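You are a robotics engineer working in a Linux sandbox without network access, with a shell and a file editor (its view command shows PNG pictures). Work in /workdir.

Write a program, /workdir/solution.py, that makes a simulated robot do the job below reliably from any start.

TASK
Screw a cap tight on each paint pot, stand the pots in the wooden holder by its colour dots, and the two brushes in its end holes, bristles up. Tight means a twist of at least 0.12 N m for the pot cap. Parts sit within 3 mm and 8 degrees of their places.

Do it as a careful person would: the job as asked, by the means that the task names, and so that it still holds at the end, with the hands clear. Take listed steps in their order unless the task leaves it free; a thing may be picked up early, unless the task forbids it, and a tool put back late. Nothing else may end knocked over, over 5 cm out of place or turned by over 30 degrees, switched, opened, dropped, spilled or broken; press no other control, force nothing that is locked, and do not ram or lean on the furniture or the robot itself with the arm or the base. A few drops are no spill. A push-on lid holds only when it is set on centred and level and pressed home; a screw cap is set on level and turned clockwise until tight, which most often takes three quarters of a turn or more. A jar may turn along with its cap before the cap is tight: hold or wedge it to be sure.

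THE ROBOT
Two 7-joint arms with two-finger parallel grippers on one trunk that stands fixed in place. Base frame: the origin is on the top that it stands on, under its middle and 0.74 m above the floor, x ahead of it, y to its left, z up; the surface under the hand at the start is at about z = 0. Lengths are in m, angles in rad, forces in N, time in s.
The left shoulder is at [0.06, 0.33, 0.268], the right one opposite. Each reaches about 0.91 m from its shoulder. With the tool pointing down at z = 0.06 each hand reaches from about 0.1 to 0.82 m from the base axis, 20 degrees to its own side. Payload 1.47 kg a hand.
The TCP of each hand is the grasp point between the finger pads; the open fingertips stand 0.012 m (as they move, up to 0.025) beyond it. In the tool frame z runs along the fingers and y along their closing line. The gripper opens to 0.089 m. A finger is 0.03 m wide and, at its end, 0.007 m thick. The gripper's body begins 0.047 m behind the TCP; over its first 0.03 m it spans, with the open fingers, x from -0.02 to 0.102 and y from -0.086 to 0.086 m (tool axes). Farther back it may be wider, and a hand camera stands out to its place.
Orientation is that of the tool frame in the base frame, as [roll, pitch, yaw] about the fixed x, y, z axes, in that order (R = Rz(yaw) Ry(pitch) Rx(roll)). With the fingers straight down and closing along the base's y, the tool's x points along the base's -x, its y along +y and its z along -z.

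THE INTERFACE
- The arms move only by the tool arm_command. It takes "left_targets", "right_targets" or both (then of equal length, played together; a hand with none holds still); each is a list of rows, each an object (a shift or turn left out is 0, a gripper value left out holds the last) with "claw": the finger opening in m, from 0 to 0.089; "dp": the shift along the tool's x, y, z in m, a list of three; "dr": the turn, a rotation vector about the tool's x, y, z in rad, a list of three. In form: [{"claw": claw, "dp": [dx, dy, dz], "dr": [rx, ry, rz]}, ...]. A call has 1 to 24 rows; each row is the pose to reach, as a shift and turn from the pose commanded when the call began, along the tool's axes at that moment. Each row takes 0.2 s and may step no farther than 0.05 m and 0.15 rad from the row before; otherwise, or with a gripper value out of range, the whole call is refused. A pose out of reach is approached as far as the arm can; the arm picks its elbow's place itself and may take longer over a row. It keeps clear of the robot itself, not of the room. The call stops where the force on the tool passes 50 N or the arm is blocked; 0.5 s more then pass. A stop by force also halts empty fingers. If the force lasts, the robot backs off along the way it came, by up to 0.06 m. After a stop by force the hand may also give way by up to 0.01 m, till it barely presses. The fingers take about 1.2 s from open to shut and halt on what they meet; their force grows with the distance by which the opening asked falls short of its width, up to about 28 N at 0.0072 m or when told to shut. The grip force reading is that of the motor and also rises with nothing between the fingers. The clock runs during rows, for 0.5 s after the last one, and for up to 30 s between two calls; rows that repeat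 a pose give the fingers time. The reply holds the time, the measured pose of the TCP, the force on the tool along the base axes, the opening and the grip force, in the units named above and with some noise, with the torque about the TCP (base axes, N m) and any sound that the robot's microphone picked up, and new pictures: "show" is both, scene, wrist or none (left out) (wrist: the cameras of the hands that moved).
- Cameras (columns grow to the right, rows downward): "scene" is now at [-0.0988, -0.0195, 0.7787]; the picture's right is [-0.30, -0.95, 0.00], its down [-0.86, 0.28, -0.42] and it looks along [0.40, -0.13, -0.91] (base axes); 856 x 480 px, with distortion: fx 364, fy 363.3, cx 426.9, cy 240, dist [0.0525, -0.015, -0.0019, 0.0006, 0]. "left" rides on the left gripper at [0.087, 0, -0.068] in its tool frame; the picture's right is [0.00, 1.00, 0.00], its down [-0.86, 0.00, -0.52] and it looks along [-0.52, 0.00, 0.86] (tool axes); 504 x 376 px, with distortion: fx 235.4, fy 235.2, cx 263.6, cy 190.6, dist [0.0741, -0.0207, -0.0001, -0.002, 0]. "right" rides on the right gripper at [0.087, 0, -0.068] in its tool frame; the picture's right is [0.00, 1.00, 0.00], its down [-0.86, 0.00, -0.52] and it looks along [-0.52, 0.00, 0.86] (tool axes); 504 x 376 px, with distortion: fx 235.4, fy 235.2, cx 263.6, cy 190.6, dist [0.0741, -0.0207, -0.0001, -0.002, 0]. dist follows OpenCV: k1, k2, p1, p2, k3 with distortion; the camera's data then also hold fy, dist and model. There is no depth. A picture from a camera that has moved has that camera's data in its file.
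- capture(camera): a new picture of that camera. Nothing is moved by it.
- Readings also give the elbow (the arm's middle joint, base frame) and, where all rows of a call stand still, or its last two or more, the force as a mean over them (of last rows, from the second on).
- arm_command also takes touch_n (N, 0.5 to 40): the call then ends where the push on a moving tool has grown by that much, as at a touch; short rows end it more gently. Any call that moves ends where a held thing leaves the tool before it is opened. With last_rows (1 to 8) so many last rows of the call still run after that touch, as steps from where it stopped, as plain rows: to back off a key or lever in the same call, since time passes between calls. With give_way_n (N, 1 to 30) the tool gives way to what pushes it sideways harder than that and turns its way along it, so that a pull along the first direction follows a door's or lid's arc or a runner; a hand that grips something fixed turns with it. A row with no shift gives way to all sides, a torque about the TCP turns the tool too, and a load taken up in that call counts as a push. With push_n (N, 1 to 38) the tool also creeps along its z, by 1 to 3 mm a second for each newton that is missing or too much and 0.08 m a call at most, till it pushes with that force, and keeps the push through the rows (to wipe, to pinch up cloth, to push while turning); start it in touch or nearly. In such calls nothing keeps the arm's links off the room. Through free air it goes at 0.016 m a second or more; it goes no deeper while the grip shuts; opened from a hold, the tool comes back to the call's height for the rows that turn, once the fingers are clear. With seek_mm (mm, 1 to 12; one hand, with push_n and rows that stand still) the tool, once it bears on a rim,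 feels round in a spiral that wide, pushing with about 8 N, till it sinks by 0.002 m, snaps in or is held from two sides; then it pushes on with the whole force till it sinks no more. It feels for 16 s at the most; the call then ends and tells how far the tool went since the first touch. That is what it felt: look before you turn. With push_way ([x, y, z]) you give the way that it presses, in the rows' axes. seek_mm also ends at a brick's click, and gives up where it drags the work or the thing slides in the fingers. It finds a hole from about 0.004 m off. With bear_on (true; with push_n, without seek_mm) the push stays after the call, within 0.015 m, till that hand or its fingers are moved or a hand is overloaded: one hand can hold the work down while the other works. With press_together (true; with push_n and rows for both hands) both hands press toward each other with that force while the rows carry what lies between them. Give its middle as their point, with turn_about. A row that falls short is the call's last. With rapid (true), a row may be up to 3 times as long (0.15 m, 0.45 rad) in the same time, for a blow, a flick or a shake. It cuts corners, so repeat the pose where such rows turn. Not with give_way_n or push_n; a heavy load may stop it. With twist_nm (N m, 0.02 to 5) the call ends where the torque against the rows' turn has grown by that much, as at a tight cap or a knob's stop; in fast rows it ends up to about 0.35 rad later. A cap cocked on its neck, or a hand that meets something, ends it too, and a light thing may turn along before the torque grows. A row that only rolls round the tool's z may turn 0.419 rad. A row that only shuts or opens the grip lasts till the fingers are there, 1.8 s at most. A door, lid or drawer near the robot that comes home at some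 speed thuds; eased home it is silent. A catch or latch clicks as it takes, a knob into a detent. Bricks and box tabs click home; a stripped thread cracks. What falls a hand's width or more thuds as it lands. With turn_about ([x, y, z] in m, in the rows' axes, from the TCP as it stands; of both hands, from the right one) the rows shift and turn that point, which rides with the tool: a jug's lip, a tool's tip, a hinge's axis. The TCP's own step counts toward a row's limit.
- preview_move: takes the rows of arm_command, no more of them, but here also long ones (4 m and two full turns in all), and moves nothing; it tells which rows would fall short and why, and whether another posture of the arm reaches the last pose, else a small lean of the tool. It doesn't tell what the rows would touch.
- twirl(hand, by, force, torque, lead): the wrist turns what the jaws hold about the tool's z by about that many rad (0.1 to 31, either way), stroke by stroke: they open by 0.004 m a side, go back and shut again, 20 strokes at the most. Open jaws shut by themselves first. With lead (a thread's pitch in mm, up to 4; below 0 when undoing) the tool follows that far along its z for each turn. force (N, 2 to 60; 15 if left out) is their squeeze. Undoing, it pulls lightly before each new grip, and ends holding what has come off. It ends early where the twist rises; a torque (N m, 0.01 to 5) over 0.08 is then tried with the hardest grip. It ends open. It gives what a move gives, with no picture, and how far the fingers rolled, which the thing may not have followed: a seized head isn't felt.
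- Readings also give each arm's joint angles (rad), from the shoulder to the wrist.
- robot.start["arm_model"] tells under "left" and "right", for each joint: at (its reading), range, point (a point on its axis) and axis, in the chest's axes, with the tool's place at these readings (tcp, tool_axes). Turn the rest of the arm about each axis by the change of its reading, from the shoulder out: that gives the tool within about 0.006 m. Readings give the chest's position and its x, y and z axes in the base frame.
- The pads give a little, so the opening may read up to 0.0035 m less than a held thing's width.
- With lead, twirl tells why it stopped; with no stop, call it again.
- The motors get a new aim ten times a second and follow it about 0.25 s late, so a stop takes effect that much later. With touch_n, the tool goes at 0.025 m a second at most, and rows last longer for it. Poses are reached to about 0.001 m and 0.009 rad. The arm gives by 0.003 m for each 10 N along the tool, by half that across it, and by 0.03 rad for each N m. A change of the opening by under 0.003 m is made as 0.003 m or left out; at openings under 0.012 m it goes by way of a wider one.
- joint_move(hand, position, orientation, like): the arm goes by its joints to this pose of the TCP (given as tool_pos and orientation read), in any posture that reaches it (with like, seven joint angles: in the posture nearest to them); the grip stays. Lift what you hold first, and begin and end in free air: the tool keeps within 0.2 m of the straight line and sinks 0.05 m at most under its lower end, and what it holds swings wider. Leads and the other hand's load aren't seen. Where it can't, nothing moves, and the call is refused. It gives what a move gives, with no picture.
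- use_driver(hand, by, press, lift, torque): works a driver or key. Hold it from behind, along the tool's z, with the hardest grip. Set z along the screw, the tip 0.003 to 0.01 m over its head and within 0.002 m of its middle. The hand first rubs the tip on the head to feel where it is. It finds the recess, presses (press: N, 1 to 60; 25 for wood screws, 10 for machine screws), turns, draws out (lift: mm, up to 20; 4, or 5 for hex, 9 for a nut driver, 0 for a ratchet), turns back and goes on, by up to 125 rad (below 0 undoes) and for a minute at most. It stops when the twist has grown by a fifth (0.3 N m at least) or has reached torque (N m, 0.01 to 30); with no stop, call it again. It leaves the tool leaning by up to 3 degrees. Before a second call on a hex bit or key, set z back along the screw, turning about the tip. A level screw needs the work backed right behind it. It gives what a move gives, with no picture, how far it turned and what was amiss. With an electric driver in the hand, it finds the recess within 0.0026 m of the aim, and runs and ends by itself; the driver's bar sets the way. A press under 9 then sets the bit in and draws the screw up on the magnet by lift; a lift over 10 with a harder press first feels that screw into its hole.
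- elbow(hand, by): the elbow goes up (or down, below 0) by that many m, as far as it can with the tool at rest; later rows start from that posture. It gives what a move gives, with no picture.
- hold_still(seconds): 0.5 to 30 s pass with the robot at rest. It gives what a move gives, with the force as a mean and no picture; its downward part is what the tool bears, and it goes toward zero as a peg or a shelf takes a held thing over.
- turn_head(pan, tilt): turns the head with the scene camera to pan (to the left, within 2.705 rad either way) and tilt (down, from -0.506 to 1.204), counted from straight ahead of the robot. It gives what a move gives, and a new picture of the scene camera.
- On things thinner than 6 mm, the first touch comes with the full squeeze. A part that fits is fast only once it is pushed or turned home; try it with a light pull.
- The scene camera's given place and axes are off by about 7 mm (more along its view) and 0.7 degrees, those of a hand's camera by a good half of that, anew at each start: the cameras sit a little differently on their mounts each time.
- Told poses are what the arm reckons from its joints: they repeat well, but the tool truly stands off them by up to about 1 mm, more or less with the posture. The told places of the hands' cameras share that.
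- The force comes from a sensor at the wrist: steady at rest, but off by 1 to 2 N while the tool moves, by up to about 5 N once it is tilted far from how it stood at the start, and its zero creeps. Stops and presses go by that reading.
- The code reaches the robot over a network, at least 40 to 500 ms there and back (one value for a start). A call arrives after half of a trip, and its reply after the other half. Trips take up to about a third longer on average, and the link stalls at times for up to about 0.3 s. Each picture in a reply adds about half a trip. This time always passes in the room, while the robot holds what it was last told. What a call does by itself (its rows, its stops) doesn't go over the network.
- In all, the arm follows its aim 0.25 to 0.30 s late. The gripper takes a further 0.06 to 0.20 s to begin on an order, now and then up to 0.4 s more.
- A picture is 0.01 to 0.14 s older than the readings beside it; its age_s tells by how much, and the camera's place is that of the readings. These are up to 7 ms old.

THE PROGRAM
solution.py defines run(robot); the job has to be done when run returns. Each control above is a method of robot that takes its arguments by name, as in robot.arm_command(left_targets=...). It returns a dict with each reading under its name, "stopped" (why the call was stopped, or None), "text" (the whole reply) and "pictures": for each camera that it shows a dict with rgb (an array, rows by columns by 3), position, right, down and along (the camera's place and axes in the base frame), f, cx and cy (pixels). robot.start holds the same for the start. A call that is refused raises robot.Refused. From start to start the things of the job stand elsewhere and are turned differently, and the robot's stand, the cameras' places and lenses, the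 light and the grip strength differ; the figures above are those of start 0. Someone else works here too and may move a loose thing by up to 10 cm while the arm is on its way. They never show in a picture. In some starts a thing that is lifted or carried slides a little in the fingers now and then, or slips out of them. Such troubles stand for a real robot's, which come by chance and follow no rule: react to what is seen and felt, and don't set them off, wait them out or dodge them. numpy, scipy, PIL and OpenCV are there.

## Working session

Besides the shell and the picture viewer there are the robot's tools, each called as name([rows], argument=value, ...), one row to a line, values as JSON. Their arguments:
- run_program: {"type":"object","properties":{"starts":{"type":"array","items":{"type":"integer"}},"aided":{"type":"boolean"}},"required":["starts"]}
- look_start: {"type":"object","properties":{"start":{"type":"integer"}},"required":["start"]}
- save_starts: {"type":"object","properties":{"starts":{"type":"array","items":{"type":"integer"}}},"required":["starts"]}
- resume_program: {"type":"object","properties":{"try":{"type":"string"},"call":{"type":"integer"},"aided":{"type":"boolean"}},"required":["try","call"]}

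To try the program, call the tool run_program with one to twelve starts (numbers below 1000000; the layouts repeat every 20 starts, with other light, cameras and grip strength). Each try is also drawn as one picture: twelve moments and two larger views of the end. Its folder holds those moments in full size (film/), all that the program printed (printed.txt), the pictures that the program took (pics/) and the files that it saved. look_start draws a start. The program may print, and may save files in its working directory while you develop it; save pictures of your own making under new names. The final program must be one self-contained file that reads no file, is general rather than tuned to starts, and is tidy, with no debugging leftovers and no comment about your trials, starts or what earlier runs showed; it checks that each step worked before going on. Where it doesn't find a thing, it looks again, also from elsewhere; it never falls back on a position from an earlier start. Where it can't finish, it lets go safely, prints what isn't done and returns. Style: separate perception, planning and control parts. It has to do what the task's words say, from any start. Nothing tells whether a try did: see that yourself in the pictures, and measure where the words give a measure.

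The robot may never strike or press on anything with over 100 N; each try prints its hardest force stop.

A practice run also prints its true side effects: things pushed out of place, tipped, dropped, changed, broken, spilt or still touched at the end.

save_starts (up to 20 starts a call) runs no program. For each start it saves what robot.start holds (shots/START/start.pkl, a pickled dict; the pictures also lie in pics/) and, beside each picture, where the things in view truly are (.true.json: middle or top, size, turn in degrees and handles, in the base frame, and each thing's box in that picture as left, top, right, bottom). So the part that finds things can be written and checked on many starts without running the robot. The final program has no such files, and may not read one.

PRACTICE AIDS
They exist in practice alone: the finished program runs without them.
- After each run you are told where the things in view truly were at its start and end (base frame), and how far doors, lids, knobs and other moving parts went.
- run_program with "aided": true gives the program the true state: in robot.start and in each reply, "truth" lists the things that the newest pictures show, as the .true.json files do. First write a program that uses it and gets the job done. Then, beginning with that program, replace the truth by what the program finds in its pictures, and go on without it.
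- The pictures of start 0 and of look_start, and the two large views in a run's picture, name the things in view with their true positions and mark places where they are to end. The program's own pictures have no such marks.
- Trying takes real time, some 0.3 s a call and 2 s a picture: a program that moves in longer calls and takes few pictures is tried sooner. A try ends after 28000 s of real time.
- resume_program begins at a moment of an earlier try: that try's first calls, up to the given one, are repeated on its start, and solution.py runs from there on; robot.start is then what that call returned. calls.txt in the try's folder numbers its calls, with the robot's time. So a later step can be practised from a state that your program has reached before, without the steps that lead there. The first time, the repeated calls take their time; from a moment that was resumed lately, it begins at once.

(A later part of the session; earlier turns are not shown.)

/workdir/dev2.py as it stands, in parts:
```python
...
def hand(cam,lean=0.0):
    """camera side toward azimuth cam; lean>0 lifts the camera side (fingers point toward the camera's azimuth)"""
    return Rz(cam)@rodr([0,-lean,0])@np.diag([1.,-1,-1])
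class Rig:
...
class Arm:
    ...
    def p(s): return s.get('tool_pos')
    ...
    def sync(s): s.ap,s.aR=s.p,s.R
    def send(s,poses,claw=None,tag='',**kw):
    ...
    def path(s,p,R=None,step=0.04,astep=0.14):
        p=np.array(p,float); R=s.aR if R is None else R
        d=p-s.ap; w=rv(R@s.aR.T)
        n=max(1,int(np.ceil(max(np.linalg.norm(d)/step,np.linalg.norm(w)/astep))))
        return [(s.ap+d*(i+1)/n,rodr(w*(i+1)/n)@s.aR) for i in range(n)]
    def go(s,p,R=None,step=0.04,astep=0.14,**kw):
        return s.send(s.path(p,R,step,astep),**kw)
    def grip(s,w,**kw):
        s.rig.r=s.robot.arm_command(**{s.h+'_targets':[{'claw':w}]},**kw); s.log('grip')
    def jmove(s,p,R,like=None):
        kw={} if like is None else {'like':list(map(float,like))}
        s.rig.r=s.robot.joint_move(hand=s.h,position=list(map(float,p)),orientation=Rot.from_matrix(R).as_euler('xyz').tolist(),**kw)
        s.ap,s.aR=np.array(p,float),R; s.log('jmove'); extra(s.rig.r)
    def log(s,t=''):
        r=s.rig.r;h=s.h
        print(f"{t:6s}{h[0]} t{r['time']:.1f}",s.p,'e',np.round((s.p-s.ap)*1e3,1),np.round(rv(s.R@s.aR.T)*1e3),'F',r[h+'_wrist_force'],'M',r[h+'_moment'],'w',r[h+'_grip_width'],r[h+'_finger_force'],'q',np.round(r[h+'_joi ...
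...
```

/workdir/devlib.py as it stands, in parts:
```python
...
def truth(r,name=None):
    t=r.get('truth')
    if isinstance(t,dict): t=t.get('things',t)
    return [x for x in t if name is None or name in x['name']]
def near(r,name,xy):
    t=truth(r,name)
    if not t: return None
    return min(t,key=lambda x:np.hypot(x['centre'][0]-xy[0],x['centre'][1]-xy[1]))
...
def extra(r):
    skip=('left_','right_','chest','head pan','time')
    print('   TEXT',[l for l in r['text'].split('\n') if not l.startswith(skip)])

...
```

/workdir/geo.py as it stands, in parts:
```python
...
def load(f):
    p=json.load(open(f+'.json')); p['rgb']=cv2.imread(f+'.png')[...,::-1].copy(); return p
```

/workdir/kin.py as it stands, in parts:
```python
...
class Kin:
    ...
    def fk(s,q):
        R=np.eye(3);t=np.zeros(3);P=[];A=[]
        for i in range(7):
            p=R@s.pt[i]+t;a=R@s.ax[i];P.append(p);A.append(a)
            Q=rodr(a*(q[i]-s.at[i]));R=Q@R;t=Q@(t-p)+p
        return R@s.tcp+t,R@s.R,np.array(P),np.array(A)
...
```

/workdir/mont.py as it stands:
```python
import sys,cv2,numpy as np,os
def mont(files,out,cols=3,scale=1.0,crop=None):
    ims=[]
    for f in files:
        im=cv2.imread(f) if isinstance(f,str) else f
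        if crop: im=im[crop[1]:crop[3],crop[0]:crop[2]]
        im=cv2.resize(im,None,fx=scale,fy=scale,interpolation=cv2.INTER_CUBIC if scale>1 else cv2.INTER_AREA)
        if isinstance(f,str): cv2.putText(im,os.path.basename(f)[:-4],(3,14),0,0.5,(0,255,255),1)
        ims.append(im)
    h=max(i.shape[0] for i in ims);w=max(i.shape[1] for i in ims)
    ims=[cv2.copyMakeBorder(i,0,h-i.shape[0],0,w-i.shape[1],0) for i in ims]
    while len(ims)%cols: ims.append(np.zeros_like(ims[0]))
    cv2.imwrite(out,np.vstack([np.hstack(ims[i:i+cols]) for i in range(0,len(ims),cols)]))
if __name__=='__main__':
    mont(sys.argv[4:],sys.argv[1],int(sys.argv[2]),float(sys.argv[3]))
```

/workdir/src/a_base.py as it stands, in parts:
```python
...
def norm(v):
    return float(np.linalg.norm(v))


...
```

View /workdir/view/m.png

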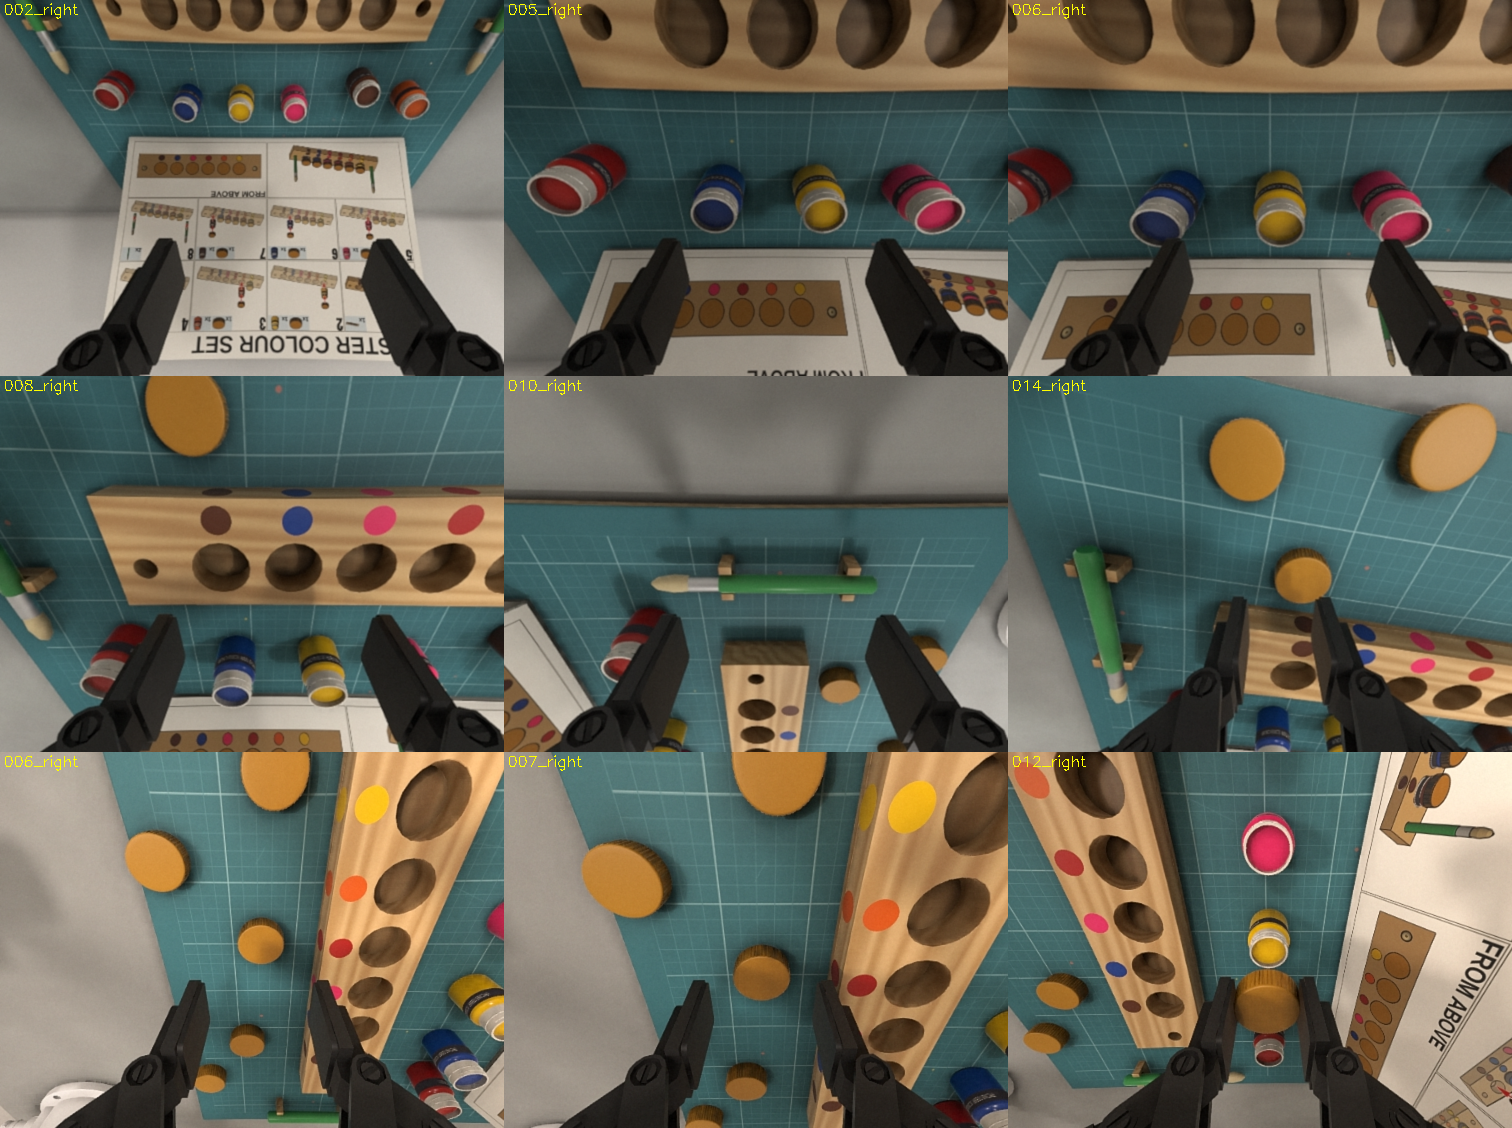

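```bash
cd /workdir && python3 - <<'E'
import pickle,numpy as np
from kin import *
np.set_printoptions(precision=4,suppress=True,linewidth=170)
st=pickle.load(open('shots/0/start.pkl','rb'))
print(st.keys())
for h in ('left','right'):
    k=Kin(st,h)
    x,R,P,A=k.fk(np.zeros(7))
    print(h,k.rng.T);print(x);print(R);print(np.c_[P,A])
E
cat runs/009_start9/printed.txt | cut -c1-260 | head -60; cat runs/009_start9/solution.py
```

```text
dict_keys(['stopped', 'text', 'time', 'left_tool_pos', 'left_orientation', 'left_wrist_force', 'left_moment', 'left_grip_width', 'left_finger_force', 'left_joint angles', 'left_elbow', 'right_tool_pos', 'right_orientation', 'right_wrist_force', 'right_moment', 'right_grip_width', 'right_finger_force', 'right_joint angles', 'right_elbow', 'chest position', 'chest axes', 'head pan, tilt', 'pictures', 'arm_model'])
left [[-3.0543 -2.0246 -3.0543 -0.0524 -3.0543 -1.6581 -3.0543]
 [ 3.0543  2.0595  3.0543  3.1591  3.0543  3.1067  3.0543]]
[-0.0409  0.3299  1.1502]
[[-1.     -0.0001  0.    ]
 [ 0.0001 -1.      0.0001]
 [ 0.      0.0001  1.    ]]
[[ 0.0601  0.33    0.2679  0.      0.     -1.    ]
 [ 0.0601  0.33    0.2679 -0.      1.      0.    ]
 [ 0.0601  0.33    0.5609 -0.     -0.0001 -1.    ]
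 [ 0.1126  0.33    0.5609  0.      1.      0.    ]
 [ 0.0351  0.33    0.9034 -0.      0.     -1.    ]
 [ 0.0351  0.33    0.9034  0.0001  1.      0.    ]
 [-0.0409  0.33    1.0004 -0.     -0.0001 -1.    ]]
right [[-3.0543 -2.0246 -3.0543 -0.0524 -3.0543 -1.6581 -3.0543]
 [ 3.0543  2.0595  3.0543  3.1591  3.0543  3.1067  3.0543]]
[-0.0409 -0.33    1.1503]
[[-1.     -0.     -0.0002]
 [ 0.     -1.     -0.0001]
 [-0.0002 -0.0001  1.    ]]
[[ 0.0601 -0.33    0.2679  0.      0.      1.    ]
 [ 0.0601 -0.33    0.2679  0.0001  1.      0.    ]
 [ 0.0601 -0.33    0.5609 -0.     -0.      1.    ]
 [ 0.1126 -0.33    0.5609  0.0001  1.      0.    ]
 [ 0.0351 -0.33    0.9035 -0.0001 -0.      1.    ]
 [ 0.0351 -0.33    0.9035  0.      1.      0.0001]
 [-0.0409 -0.33    1.0005 -0.0002 -0.0001  1.    ]]
grip  r t75.6 [ 0.46   -0.1094  0.068 ] e [ 1.  -0.4  0. ] [ 0. -4.  3.] F [-0.5, 0.4, -0.1] M [-0.06, -0.08, 0.0] w 0.0445 0.0 q [ 0.56  0.22 -0.06  2.29  0.02  0.64 -1.08]
      r t76.3 [ 0.4606 -0.1097  0.0626] e [ 1.6 -0.7 -0.4] [ 0. -4.  2.] F [-0.5, 0.3, 0.0] M [-0.04, -0.07, -0.01] w 0.0445 0.1 q [ 0.62  0.23 -0.12  2.29  0.04  0.62 -1.1 ]
grip  r t77.7 [ 0.4597 -0.1093  0.0628] e [ 0.7 -0.3 -0.2] [ 0. -4.  2.] F [0.0, 0.6, 0.6] M [-0.08, -0.04, 0.0] w 0.0341 24.1 q [ 0.62  0.23 -0.12  2.29  0.04  0.62 -1.1 ]
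lift  r t78.9 [ 0.4591 -0.1101  0.177 ] e [ 0.1 -1.1  0. ] [-2. -4.  2.] F [-0.1, 0.1, -0.7] M [-0.01, -0.02, 0.0] w 0.0341 23.8 q [ 0.61  0.01 -0.11  2.18 -0.    0.95 -1.07]
carry r t80.9 [ 0.2701 -0.0508  0.1763] e [ 0.1 -0.8 -0.7] [-1. -1.  2.] F [0.0, 0.0, -0.6] M [0.02, 0.0, -0.01] w 0.0341 23.6 q [ 0.71 -0.35  0.21  2.54  0.09  0.95  0.26]
     cap [0.27, -0.051, 0.162] -61.0 0 pot [0.27, -0.051, 0.144] 154.0 0 rel 145.0
in    l t82.6 [ 0.27   -0.0386  0.1375] e [ 0.  -0.6  0.5] [-2. -1.  1.] F [0.5, 0.0, -0.2] M [-0.02, 0.0, -0.08] w 0.0601 0.0 q [0.48 0.04 0.15 2.81 2.13 1.23 0.24]
grip  l t84.0 [ 0.2698 -0.0379  0.1365] e [-0.2  0.1 -0.5] [ 0. -2. -0.] F [0.3, 0.8, -0.2] M [-0.02, -0.08, -0.06] w 0.0316 24.3 q [0.48 0.04 0.15 2.81 2.13 1.23 0.24]
R     r t84.0 [ 0.2706 -0.0506  0.1767] e [ 0.6 -0.6 -0.3] [-1.  1.  4.] F [0.2, -0.6, 0.8] M [-0.03, 0.06, -0.03] w 0.0341 24.2 q [ 0.71 -0.35  0.21  2.54  0.09  0.95  0.25]
     cap [0.27, -0.051, 0.163] -61.0 0 pot [0.27, -0.051, 0.145] 154.0 0 rel 145.0
tw    r t85.1 [ 0.2705 -0.0511  0.1768] e [ 0.5 -1.1 -0.2] [-2.  2.  3.] F [0.8, -0.9, 0.3] M [0.02, 0.03, 0.11] w 0.0341 23.6 q [ 0.69 -0.35  0.22  2.54  0.09  0.95  0.34]
    L [-0.04, -0.04, -0.2] [-0.2, 0.6, -0.3]
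     cap [0.27, -0.051, 0.163] -66.0 0 pot [0.27, -0.051, 0.145] 154.0 0 rel 140.0
tw    r t86.1 [ 0.2706 -0.0507  0.1767] e [ 0.6 -0.7 -0.3] [-2.  4.  2.] F [0.5, -1.4, 0.4] M [-0.05, 0.02, 0.17] w 0.0341 24.2 q [ 0.68 -0.35  0.24  2.54  0.1   0.95  0.44]
    L [-0.03, -0.06, -0.25] [-0.1, 1.4, -0.2]
     cap [0.27, -0.051, 0.163] -72.0 0 pot [0.27, -0.051, 0.145] 154.0 0 rel 134.0
tw    r t87.1 [ 0.2703 -0.0512  0.1768] e [ 0.3 -1.2 -0.2] [-1.  2. 12.] F [0.6, -1.0, -0.3] M [-0.02, 0.0, 0.25] w 0.0341 23.7 q [ 0.66 -0.35  0.25  2.54  0.11  0.95  0.52]
    L [-0.05, -0.07, -0.33] [-0.4, 1.1, -0.2]
     cap [0.27, -0.051, 0.163] -77.0 0 pot [0.27, -0.051, 0.145] 154.0 0 rel 129.0
tw    r t88.1 [ 0.2705 -0.0511  0.1768] e [ 0.5 -1.1 -0.2] [-1.  2. 11.] F [0.0, -1.4, 0.2] M [-0.01, 0.09, 0.37] w 0.0341 23.5 q [ 0.65 -0.36  0.27  2.54  0.11  0.95  0.62]
    L [-0.08, -0.06, -0.44] [0.7, 1.3, -0.4]
     cap [0.27, -0.051, 0.163] -83.0 0 pot [0.27, -0.051, 0.145] 153.0 0 rel 124.0
tw    r t89.1 [ 0.2701 -0.0511  0.1768] e [ 0.1 -1.1 -0.2] [ 0.  0. 12.] F [0.2, -1.9, 0.5] M [0.0, 0.14, 0.45] w 0.0341 23.5 q [ 0.63 -0.36  0.28  2.54  0.12  0.95  0.71]
    L [-0.12, -0.14, -0.52] [0.3, 1.9, -0.3]
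     cap [0.27, -0.051, 0.163] -89.0 0 pot [0.27, -0.051, 0.145] 153.0 0 rel 118.0
tw    r t90.1 [ 0.2704 -0.0508  0.1769] e [ 0.4 -0.8 -0.1] [ 2.  0. 14.] F [-0.4, -1.9, 0.3] M [-0.01, 0.03, 0.47] w 0.0341 24.1 q [ 0.65 -0.36  0.26  2.54  0.11  0.95  0.82]
    L [-0.13, -0.03, -0.51] [0.6, 1.9, -0.4]
     cap [0.27, -0.051, 0.163] -94.0 0 pot [0.27, -0.05, 0.145] 148.0 0 rel 118.0
tw    r t91.2 [ 0.2705 -0.0506  0.177 ] e [ 0.5 -0.6  0. ] [ 1.  3. 25.] F [-2.3, -0.1, 0.2] M [-0.07, 0.06, 0.73] w 0.0341 23.6 q [ 0.64 -0.36  0.28  2.54  0.12  0.95  0.9 ]
    L [-0.01, 0.01, -0.76] [2.4, 0.4, -0.3]
     cap [0.27, -0.05, 0.163] -99.0 1 pot [0.27, -0.05, 0.145] 143.0 1 rel 118.0
tw    r t92.2 [ 0.2708 -0.0501  0.1773] e [ 0.8 -0.1  0.3] [ 7.  1. 10.] F [-2.8, 0.1, 1.4] M [0.1, 0.08, 0.34] w 0.0341 24.0 q [ 0.62 -0.36  0.3   2.54  0.13  0.95  1.01]
    L [-0.2, 0.01, -0.37] [3.2, 0.5, -0.4]
     cap [0.27, -0.05, 0.163] -105.0 1 pot [0.27, -0.05, 0.145] 137.0 1 rel 118.0
tw    r t93.2 [ 0.2706 -0.0506  0.1776] e [ 0.6 -0.6  0.6] [ 5.  4. 17.] F [-2.6, -0.4, 2.1] M [0.04, 0.06, 0.49] w 0.0341 24.1 q [ 0.6  -0.36  0.31  2.54  0.14  0.95  1.09]
    L [-0.11, 0.02, -0.52] [2.9, 0.7, -0.4]
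     cap [0.27, -0.05, 0.164] -110.0 0 pot [0.27, -0.05, 0.146] 131.0 0 rel 119.0
tw    r t94.2 [ 0.2704 -0.05    0.1776] e [0.4 0.  0.6] [ 5. -2. 18.] F [-2.4, 0.2, 2.5] M [0.08, 0.04, 0.45] w 0.0341 24.1 q [ 0.58 -0.36  0.33  2.54  0.14  0.95  1.19]
    L [-0.01, 0.04, -0.49] [2.5, -0.3, -0.1]
     cap [0.27, -0.05, 0.164] -115.0 0 pot [0.27, -0.049, 0.146] 127.0 0 rel 118.0
import sys; sys.path.insert(0,'/workdir')
from dev2 import *
def run(robot):
    g=Rig(robot); R=g.right; L=g.left; pot=np.array([0.459,-0.109])
    R0=hand(np.pi/2); R.aR=R0; R.ap=np.array([*pot,0.068])
    Rs=hand(np.pi/2,-np.radians(80)); L.aR=Rs; L.ap=np.array([0.27,0.05,0.135])
    R.grip(0.044); R.go([*pot,0.063]); R.grip(0.0)
    V=np.array([0.27,-0.05]); 
    zb=0.135-0.012   # pot bottom
    zc=zb+0.063-0.009
    R.go([*pot,zc],tag='lift',show='wrist')
    R.go([*V,zc],hand(0.6),tag='carry',show='both'); st(g.r,V)
    L.go([V[0],V[1]+0.012,0.135+0.002],step=0.02,tag='in',show='wrist')
    L.grip(0.0,show='both'); R.log('R'); st(g.r,V)
    for i in range(10):
        R.send([(R.ap,Rz(-0.05*(j+1))@R.aR) for j in range(2)],tag='tw',show='wrist'); print('    L',g.r['left_moment'],g.r['left_wrist_force']); st(g.r,V); 
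        if 'sound' in g.r['text']: extra(g.r)
```

```bash
cd /workdir && python3 mont.py view/m.png 2 0.9 runs/009_start9/pics/063_scene.png runs/009_start9/pics/070_scene.png runs/009_start9/pics/070_left.png runs/009_start9/pics/071_right.png; ls runs/009_start9/film
```

```text
00_16s.png
01_23s.png
02_35s.png
03_40s.png
04_46s.png
05_60s.png
06_66s.png
07_74s.png
08_81s.png
09_84s.png
10_94s.png
11_94s.png
```

View /workdir/runs/009_start9/film.png

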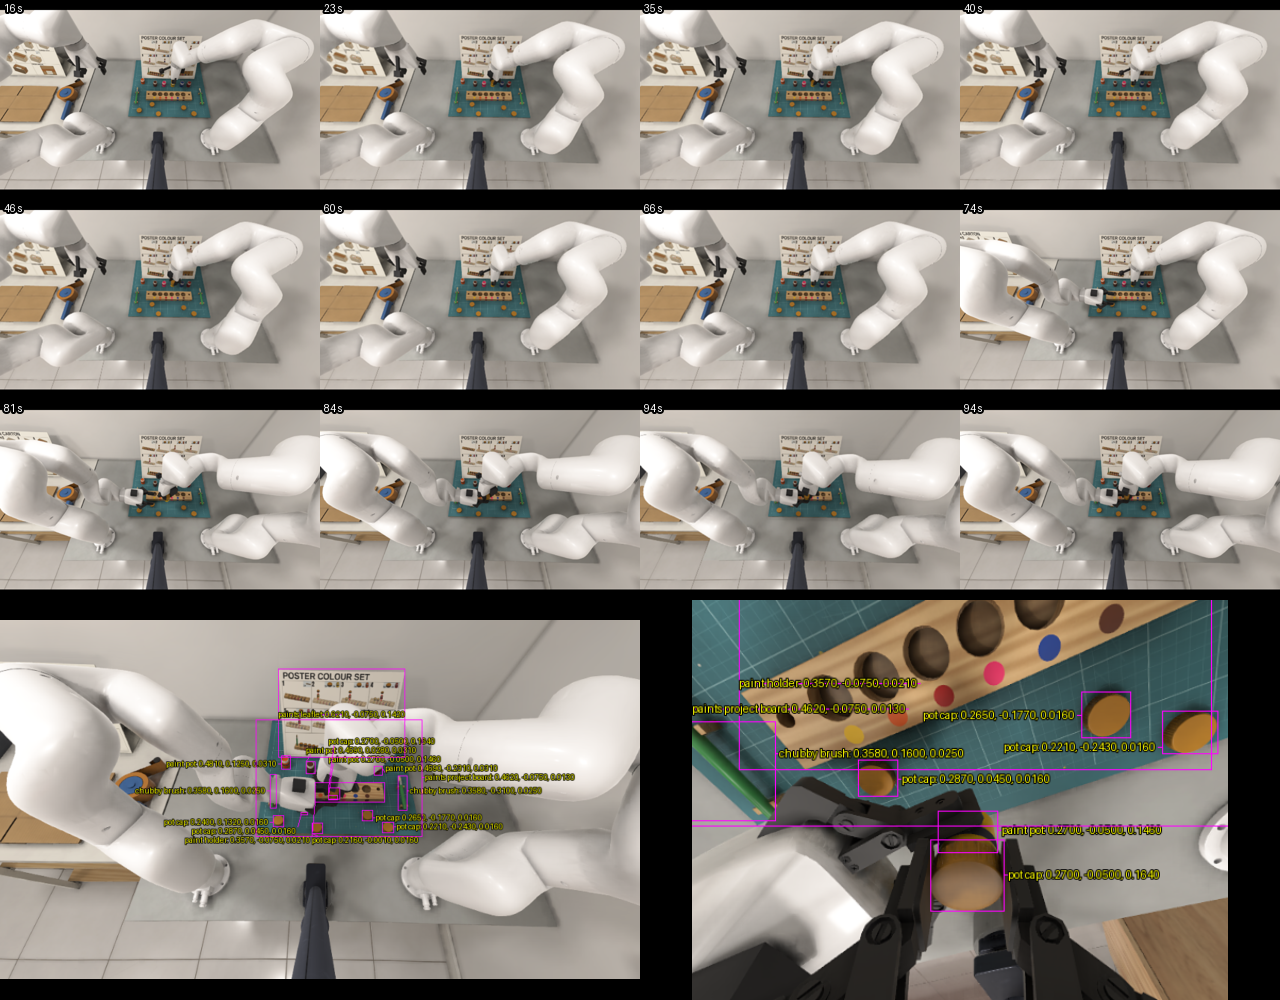

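```bash
cd /workdir && cat > solution.py <<'E'
import sys; sys.path.insert(0,'/workdir')
from dev2 import *
UP=np.array([0,0,1.])
def T(r,name,xy):
    x=near(r,name,xy)
    if x: print('     ',x['name'],x['centre'],x['yaw'],x['tilt'],x['foot_top_z'])
    return x
def brush(g,A,side,H,off):
    hole=np.array([H[0]+0.007,H[1]+side*0.148,0.033])
    b=np.array([H[0]+0.001,H[1]+side*0.235,0.025])
    Rp=hand(0,-np.radians(25))
    for i in range(2):
        c=b+[-0.008,0,0]
        tcp=c-0.0175*Rp[:,2]
        A.go(tcp-0.07*Rp[:,2],Rp,claw=0.035,show='wrist',tag='pre')
        x=T(g.r,'brush',b)
        if np.linalg.norm(np.array(x['centre'])-b)<0.003: break
        b=np.array(x['centre'])
    A.go(tcp,step=0.02,tag='down'); A.grip(0.0,show='wrist'); T(g.r,'brush',b)
    butt=Rp.T@(b-[0.071,0,0]-tcp)
    A.go(tcp+0.11*UP,show='wrist',tag='lift'); T(g.r,'brush',b)
    psi=-side*np.radians(100)
    Rq=hand(psi,np.radians(65))
    goal=hole+[off,0,0.004]-Rq@butt
    p0=A.ap; p1=goal+0.04*UP; n=20
    A.send([(p0+(p1-p0)*(i+1)/n,hand(psi*(i+1)/n,np.radians(-25+90*(i+1)/n))) for i in range(n)],show='both',tag='turn'); T(g.r,'brush',hole)
    A.go(goal,show='wrist',tag='over'); T(g.r,'brush',hole)
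    A.go(goal-0.028*UP,step=0.004,touch_n=3,show='wrist',tag='ins'); T(g.r,'brush',hole); T(g.r,'holder',hole)
    if A.p[2]>goal[2]-0.012:
        g.r=g.robot.arm_command(**{A.h+'_targets':[{}]*2},push_n=6,seek_mm=5,push_way=(A.R.T@-UP).tolist(),show='wrist'); A.log('seek'); extra(g.r); A.sync(); T(g.r,'brush',hole); T(g.r,'holder',hole)
    A.grip(0.04,show='wrist'); T(g.r,'brush',hole)
    A.go(A.ap-0.07*Rq[:,2],show='both',tag='back'); T(g.r,'brush',hole)
def run(robot):
    g=Rig(robot); R=g.right; L=g.left
    H=near(g.r,'holder',(0,0))['centre']; pots=sorted(truth(g.r,'paint pot'),key=lambda x:x['centre'][1])
    L.jmove([0.35,0.36,0.25],hand(0),like=[0,0,0,2.3,0,1,0])
    R.jmove([0.35,-0.40,0.25],hand(0),like=[0,0,0,2.3,0,1,0])
    robot.capture(camera='scene')
    R.go([0.27,-0.12,0.16],hand(-0.6),show='wrist')
    R.go([0.25,0.0,0.16],hand(0.0),show='wrist')
    R.go([0.25,0.06,0.22],hand(0.3),show='wrist')
    for k,off in ((2,0.0),(3,0.002)):
        pot=np.array(pots[k]['centre'][:2]); R0=hand(np.pi/2)
        R.go([*pot,0.13],R0,claw=0.05,show='wrist'); x=T(g.r,'paint pot',pot); pot=np.array(x['centre'][:2])
        R.go([*pot,0.13]); R.go([*pot,0.057],step=0.025); R.grip(0.0)
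        R.go([*pot,0.125],show='wrist')
        s=np.array([H[0]+0.007+off,H[1]+(k-2.5)*0.042])
        R.go([*s,0.125]); R.go([*s,0.085],show='wrist'); T(g.r,'paint pot',s)
        R.go([*s,0.058],step=0.004,touch_n=3,show='wrist',tag='ins'); T(g.r,'paint pot',s); T(g.r,'holder',s)
        if R.p[2]>0.072:
            g.r=robot.arm_command(right_targets=[{}]*2,push_n=6,seek_mm=4,show='wrist'); R.log('seek'); extra(g.r); R.sync(); T(g.r,'paint pot',s); T(g.r,'holder',s)
        R.grip(0.05); R.go([*s,0.125],show='wrist'); T(g.r,'paint pot',s)
    R.go([0.35,-0.33,0.16],hand(0))
    brush(g,R,-1,H,0.0)
    brush(g,L,1,H,0.003)
E
```

```text
(no output)
```

run_program(starts=[0,2], aided=true)

```text
start 0: the program ran to its end; ended at 123 s after 48 calls; force stops 0; side effects: none; picture: runs/010_start0/film.png
truly, at the start (base frame, m): paint pot middle [0.409, -0.159, 0.031], turned -90.0 degrees; paint pot middle [0.406, 0.054, 0.031], turned 86.0 degrees; paint pot middle [0.395, -0.312, 0.031], turned 163.0 degrees; paint pot middle [0.409, -0.091, 0.031], turned -80.0 degrees; paint pot middle [0.409, -0.228, 0.031], turned -103.0 degrees; paint pot middle [0.389, -0.009, 0.031], turned -54.0 degrees; chubby brush middle [0.308, 0.11, 0.025], turned -90.0 degrees; chubby brush middle [0.308, -0.36, 0.025], turned -90.0 degrees; pot cap middle [0.1, 0.038, 0.007], turned -102.0 degrees; pot cap middle [0.214, -0.023, 0.016], turned 130.0 degrees; pot cap middle [0.156, -0.115, 0.016], turned -64.0 degrees; pot cap middle [0.159, -0.193, 0.016], turned 94.0 degrees; pot cap middle [0.239, -0.24, 0.016], turned 5.0 degrees; pot cap middle [0.179, -0.282, 0.016], turned 6.0 degrees; paints leaflet middle [0.571, -0.125, 0.142], turned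 -90.0 degrees; paint holder middle [0.307, -0.125, 0.021], turned -90.0 degrees
truly, at the end (base frame, m): paint pot middle [0.312, -0.146, 0.037], turned -90.0 degrees; paint pot middle [0.406, 0.054, 0.031], turned 86.0 degrees; paint pot middle [0.395, -0.312, 0.031], turned 163.0 degrees; paint pot middle [0.312, -0.104, 0.037], turned -79.0 degrees; paint pot middle [0.409, -0.228, 0.031], turned -103.0 degrees; paint pot middle [0.389, -0.009, 0.031], turned -54.0 degrees; chubby brush middle [0.311, 0.023, 0.086], turned -175.0 degrees; chubby brush middle [0.312, -0.274, 0.086], turned 23.0 degrees; pot cap middle [0.1, 0.038, 0.007], turned -102.0 degrees; pot cap middle [0.214, -0.023, 0.016], turned 130.0 degrees; pot cap middle [0.156, -0.115, 0.016], turned -64.0 degrees; pot cap middle [0.159, -0.193, 0.016], turned 94.0 degrees; pot cap middle [0.239, -0.24, 0.016], turned 5.0 degrees; pot cap middle [0.179, -0.282, 0.016], turned 6.0 degrees; paint holder middle [0.305, -0.125, 0.021], turned -90.0 degrees; paints project board middle [0.412, -0.125, 0.013], turned -90.0 degrees
 -0.4  0. ] [-1.  5.  1.] F [-0.2, 0.4, 0.2] M [-0.05, -0.03, 0.04] w 0.0348 0.0 q [0.22 0.19 0.36 2.42 0.22 0.92 0.43]
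grip  l t92.6 [0.3081 0.1097 0.0409] e [ 0.7 -0.3  0. ] [-1.  4.  1.] F [-0.3, 0.5, 0.1] M [-0.06, -0.04, 0.04] w 0.0115 27.8 q [0.22 0.19 0.36 2.42 0.22 0.92 0.43]
      chubby brush [0.308, 0.11, 0.025] -90.0 90 [0.017, 0.032]
lift  l t93.9 [0.3079 0.1095 0.1516] e [ 0.5 -0.5  0.7] [-1.  2.  1.] F [0.0, -0.1, -0.1] M [0.0, -0.01, 0.0] w 0.0115 28.0 q [ 0.21 -0.07  0.36  2.33  0.27  1.26  0.43]
      chubby brush [0.308, 0.109, 0.135] -90.0 90 [0.128, 0.143]
turn  l t98.6 [0.3206 0.0382 0.1476] e [ 0.8 -0.4  0.2] [2. 2. 2.] F [-1.5, 0.2, 0.7] M [0.11, -0.09, 0.2] w 0.0115 27.8 q [ 1.82 -0.95 -1.49  2.8   0.6   0.31 -2.01]
      chubby brush [0.318, 0.022, 0.148] -175.0 0 [0.077, 0.219]
over  l t99.8 [0.3209 0.0387 0.1076] e [1.1 0.1 0.2] [-0.  2.  2.] F [-1.3, 0.2, 0.7] M [0.1, -0.09, 0.17] w 0.0115 27.8 q [ 1.94 -1.02 -1.67  2.78  0.57  0.23 -2.12]
      chubby brush [0.318, 0.023, 0.108] -174.0 0 [0.037, 0.179]
ins   l t101.2 [0.3205 0.0382 0.1018] e [0. 0. 0.] [0. 0. 0.] F [-1.3, 0.1, 0.5] M [0.07, -0.08, 0.15] w 0.0115 27.8 q [ 1.95 -1.03 -1.69  2.78  0.56  0.22 -2.13]
   TEXT ["left joints allow a turn about the tool's z of: [2.269, -5.76]", "stopped in row 3 (left hand): the force on the tool changed by as much as was asked; the commanded pose now lies on the row's line, as far along as the tool got"]
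      chubby brush [0.318, 0.023, 0.102] -174.0 0 [0.031, 0.173]
      paint holder [0.308, -0.126, 0.021] -91.0 0 [0.009, 0.033]
seek  l t120.3 [0.3146 0.0396 0.0856] e [ -5.9   1.4 -16.2] [-13.   1.  -3.] F [-2.0, -3.7, 6.0] M [-0.22, -0.03, 0.19] w 0.0115 27.9 q [ 1.98 -1.08 -1.76  2.79  0.51  0.18 -2.15]
   TEXT ["left joints allow a turn about the tool's z of: [2.094, -5.76]", 'the left tool went since the first touch: [-0.0062, 0.0014, -0.0002]']
      chubby brush [0.312, 0.024, 0.086] -175.0 1 [0.015, 0.157]
      paint holder [0.305, -0.125, 0.021] -90.0 0 [0.009, 0.033]
grip  l t122.2 [0.3146 0.0396 0.0856] e [0. 0. 0.] [0. 0. 0.] F [-1.2, 0.1, 0.3] M [0.03, -0.06, 0.16] w 0.0396 0.1 q [ 1.98 -1.08 -1.76  2.79  0.51  0.18 -2.15]
      chubby brush [0.311, 0.024, 0.086] -175.0 0 [0.015, 0.157]
back  l t123.3 [0.3272 0.1041 0.1142] e [ 1.6  2.  -1. ] [11. -3.  2.] F [-1.1, 0.3, 0.3] M [0.05, -0.07, 0.15] w 0.0396 0.0 q [ 1.64 -0.92 -1.64  2.8   0.44  0.49 -2.09]
      chubby brush [0.311, 0.023, 0.086] -175.0 0 [0.015, 0.157]

start 2: the program ran to its end; ended at 128 s after 48 calls; force stops 0; side effects: none; picture: runs/010_start2/film.png
truly, at the start (base frame, m): paint pot middle [0.488, -0.05, 0.031], turned 130.0 degrees; paint pot middle [0.459, 0.146, 0.031], turned -86.0 degrees; paint pot middle [0.427, -0.19, 0.031], turned 155.0 degrees; paint pot middle [0.485, 0.018, 0.031], turned 61.0 degrees; paint pot middle [0.459, -0.128, 0.031], turned -103.0 degrees; paint pot middle [0.459, 0.078, 0.031], turned -74.0 degrees; chubby brush middle [0.358, 0.21, 0.025], turned -90.0 degrees; chubby brush middle [0.358, -0.26, 0.025], turned -90.0 degrees; pot cap middle [0.216, 0.144, 0.016], turned -179.0 degrees; pot cap middle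 [0.231, 0.077, 0.016], turned 106.0 degrees; pot cap middle [0.289, -0.003, 0.016], turned -80.0 degrees; pot cap middle [0.291, -0.068, 0.016], turned -174.0 degrees; pot cap middle [0.241, -0.125, 0.016], turned 16.0 degrees; pot cap middle [0.282, -0.209, 0.016], turned -153.0 degrees; paint holder middle [0.357, -0.025, 0.021], turned -90.0 degrees; paints leaflet middle [0.621, -0.025, 0.142], turned -90.0 degrees
truly, at the end (base frame, m): paint pot middle [0.367, -0.044, 0.037], turned 130.0 degrees; paint pot middle [0.459, 0.146, 0.031], turned -86.0 degrees; paint pot middle [0.427, -0.19, 0.031], turned 155.0 degrees; paint pot middle [0.368, -0.003, 0.037], turned 62.0 degrees; paint pot middle [0.459, -0.128, 0.031], turned -103.0 degrees; paint pot middle [0.459, 0.078, 0.031], turned -74.0 degrees; chubby brush middle [0.368, 0.125, 0.086], turned -175.0 degrees; chubby brush middle [0.365, -0.172, 0.086], turned 27.0 degrees; pot cap middle [0.216, 0.144, 0.016], turned -179.0 degrees; pot cap middle [0.231, 0.077, 0.016], turned 106.0 degrees; pot cap middle [0.289, -0.003, 0.016], turned -80.0 degrees; pot cap middle [0.291, -0.068, 0.016], turned -174.0 degrees; pot cap middle [0.241, -0.125, 0.016], turned 16.0 degrees; pot cap middle [0.282, -0.209, 0.016], turned -153.0 degrees; paint holder middle [0.36, -0.023, 0.021], turned -91.0 degrees; paints project board middle [0.462, -0.025, 0.013], turned -90.0 degrees
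 0.2098 0.0419] e [ 1.2 -0.2  1. ] [-3. -2.  2.] F [-0.2, 1.4, 2.9] M [0.07, 0.07, -0.02] w 0.0116 28.1 q [0.09 0.18 0.21 2.41 0.11 0.97 0.22]
      chubby brush [0.358, 0.21, 0.025] -90.0 90 [0.017, 0.032]
lift  l t108.2 [0.3578 0.2098 0.1516] e [ 0.4 -0.2  0.7] [-5. -1.  2.] F [0.1, -0.4, 0.2] M [0.04, -0.01, -0.02] w 0.0116 28.1 q [ 0.08 -0.06  0.21  2.31  0.14  1.31  0.22]
      chubby brush [0.357, 0.209, 0.134] -90.0 90 [0.127, 0.142]
turn  l t113.2 [0.37   0.1384 0.1476] e [ 0.2 -0.2  0.2] [-6. -1. -2.] F [-0.5, -0.1, -0.4] M [-0.03, -0.04, 0.08] w 0.0116 27.3 q [ 1.57 -0.64 -1.57  2.63  0.69  0.82 -2.25]
      chubby brush [0.367, 0.121, 0.148] -175.0 0 [0.077, 0.219]
over  l t114.8 [0.3702 0.1377 0.1081] e [ 0.4 -0.9  0.7] [-4. -3.  0.] F [-0.4, -0.4, -0.3] M [0.0, -0.03, 0.05] w 0.0116 27.8 q [ 1.73 -0.7  -1.76  2.62  0.67  0.74 -2.33]
      chubby brush [0.367, 0.121, 0.108] -175.0 0 [0.037, 0.179]
ins   l t116.3 [0.3707 0.1384 0.104 ] e [0. 0. 0.] [0. 0. 0.] F [-0.1, 0.0, 0.6] M [-0.02, -0.05, 0.06] w 0.0116 28.0 q [ 1.75 -0.71 -1.78  2.62  0.66  0.73 -2.33]
   TEXT ["left joints allow a turn about the tool's z of: [1.92, -5.585]", "stopped in row 3 (left hand): the force on the tool changed by as much as was asked; the commanded pose now lies on the row's line, as far along as the tool got"]
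      chubby brush [0.368, 0.121, 0.104] -175.0 0 [0.033, 0.175]
      paint holder [0.361, -0.024, 0.021] -91.0 0 [0.009, 0.033]
seek  l t124.0 [0.372  0.1425 0.0857] e [  1.3   4.1 -18.3] [-6.  9. -2.] F [-0.5, -0.1, 0.5] M [-0.01, -0.04, 0.07] w 0.0116 28.3 q [ 1.8  -0.76 -1.87  2.6   0.62  0.7  -2.35]
   TEXT ["left joints allow a turn about the tool's z of: [1.92, -5.76]", 'the left tool went since the first touch: [0.0013, 0.0042, -0.0181]', 'stopped in row 2 (left hand): it sank and bears again, or is held from two sides; the commanded pose is now the measured one']
      chubby brush [0.369, 0.126, 0.086] -175.0 1 [0.015, 0.157]
      paint holder [0.36, -0.023, 0.021] -91.0 0 [0.009, 0.033]
grip  l t125.8 [0.372  0.1425 0.0857] e [0. 0. 0.] [0. 0. 0.] F [-0.4, -0.3, -0.2] M [0.0, -0.03, 0.05] w 0.0395 0.1 q [ 1.81 -0.76 -1.87  2.6   0.62  0.7  -2.35]
      chubby brush [0.368, 0.124, 0.086] -175.0 1 [0.015, 0.157]
back  l t127.1 [0.3832 0.2052 0.1152] e [ 0.2  0.2 -0.1] [ 2. -2.  2.] F [-0.3, -0.3, -0.2] M [0.0, -0.02, 0.04] w 0.0395 0.0 q [ 1.6  -0.65 -1.82  2.54  0.54  0.95 -2.31]
      chubby brush [0.368, 0.125, 0.086] -175.0 0 [0.015, 0.157]
```

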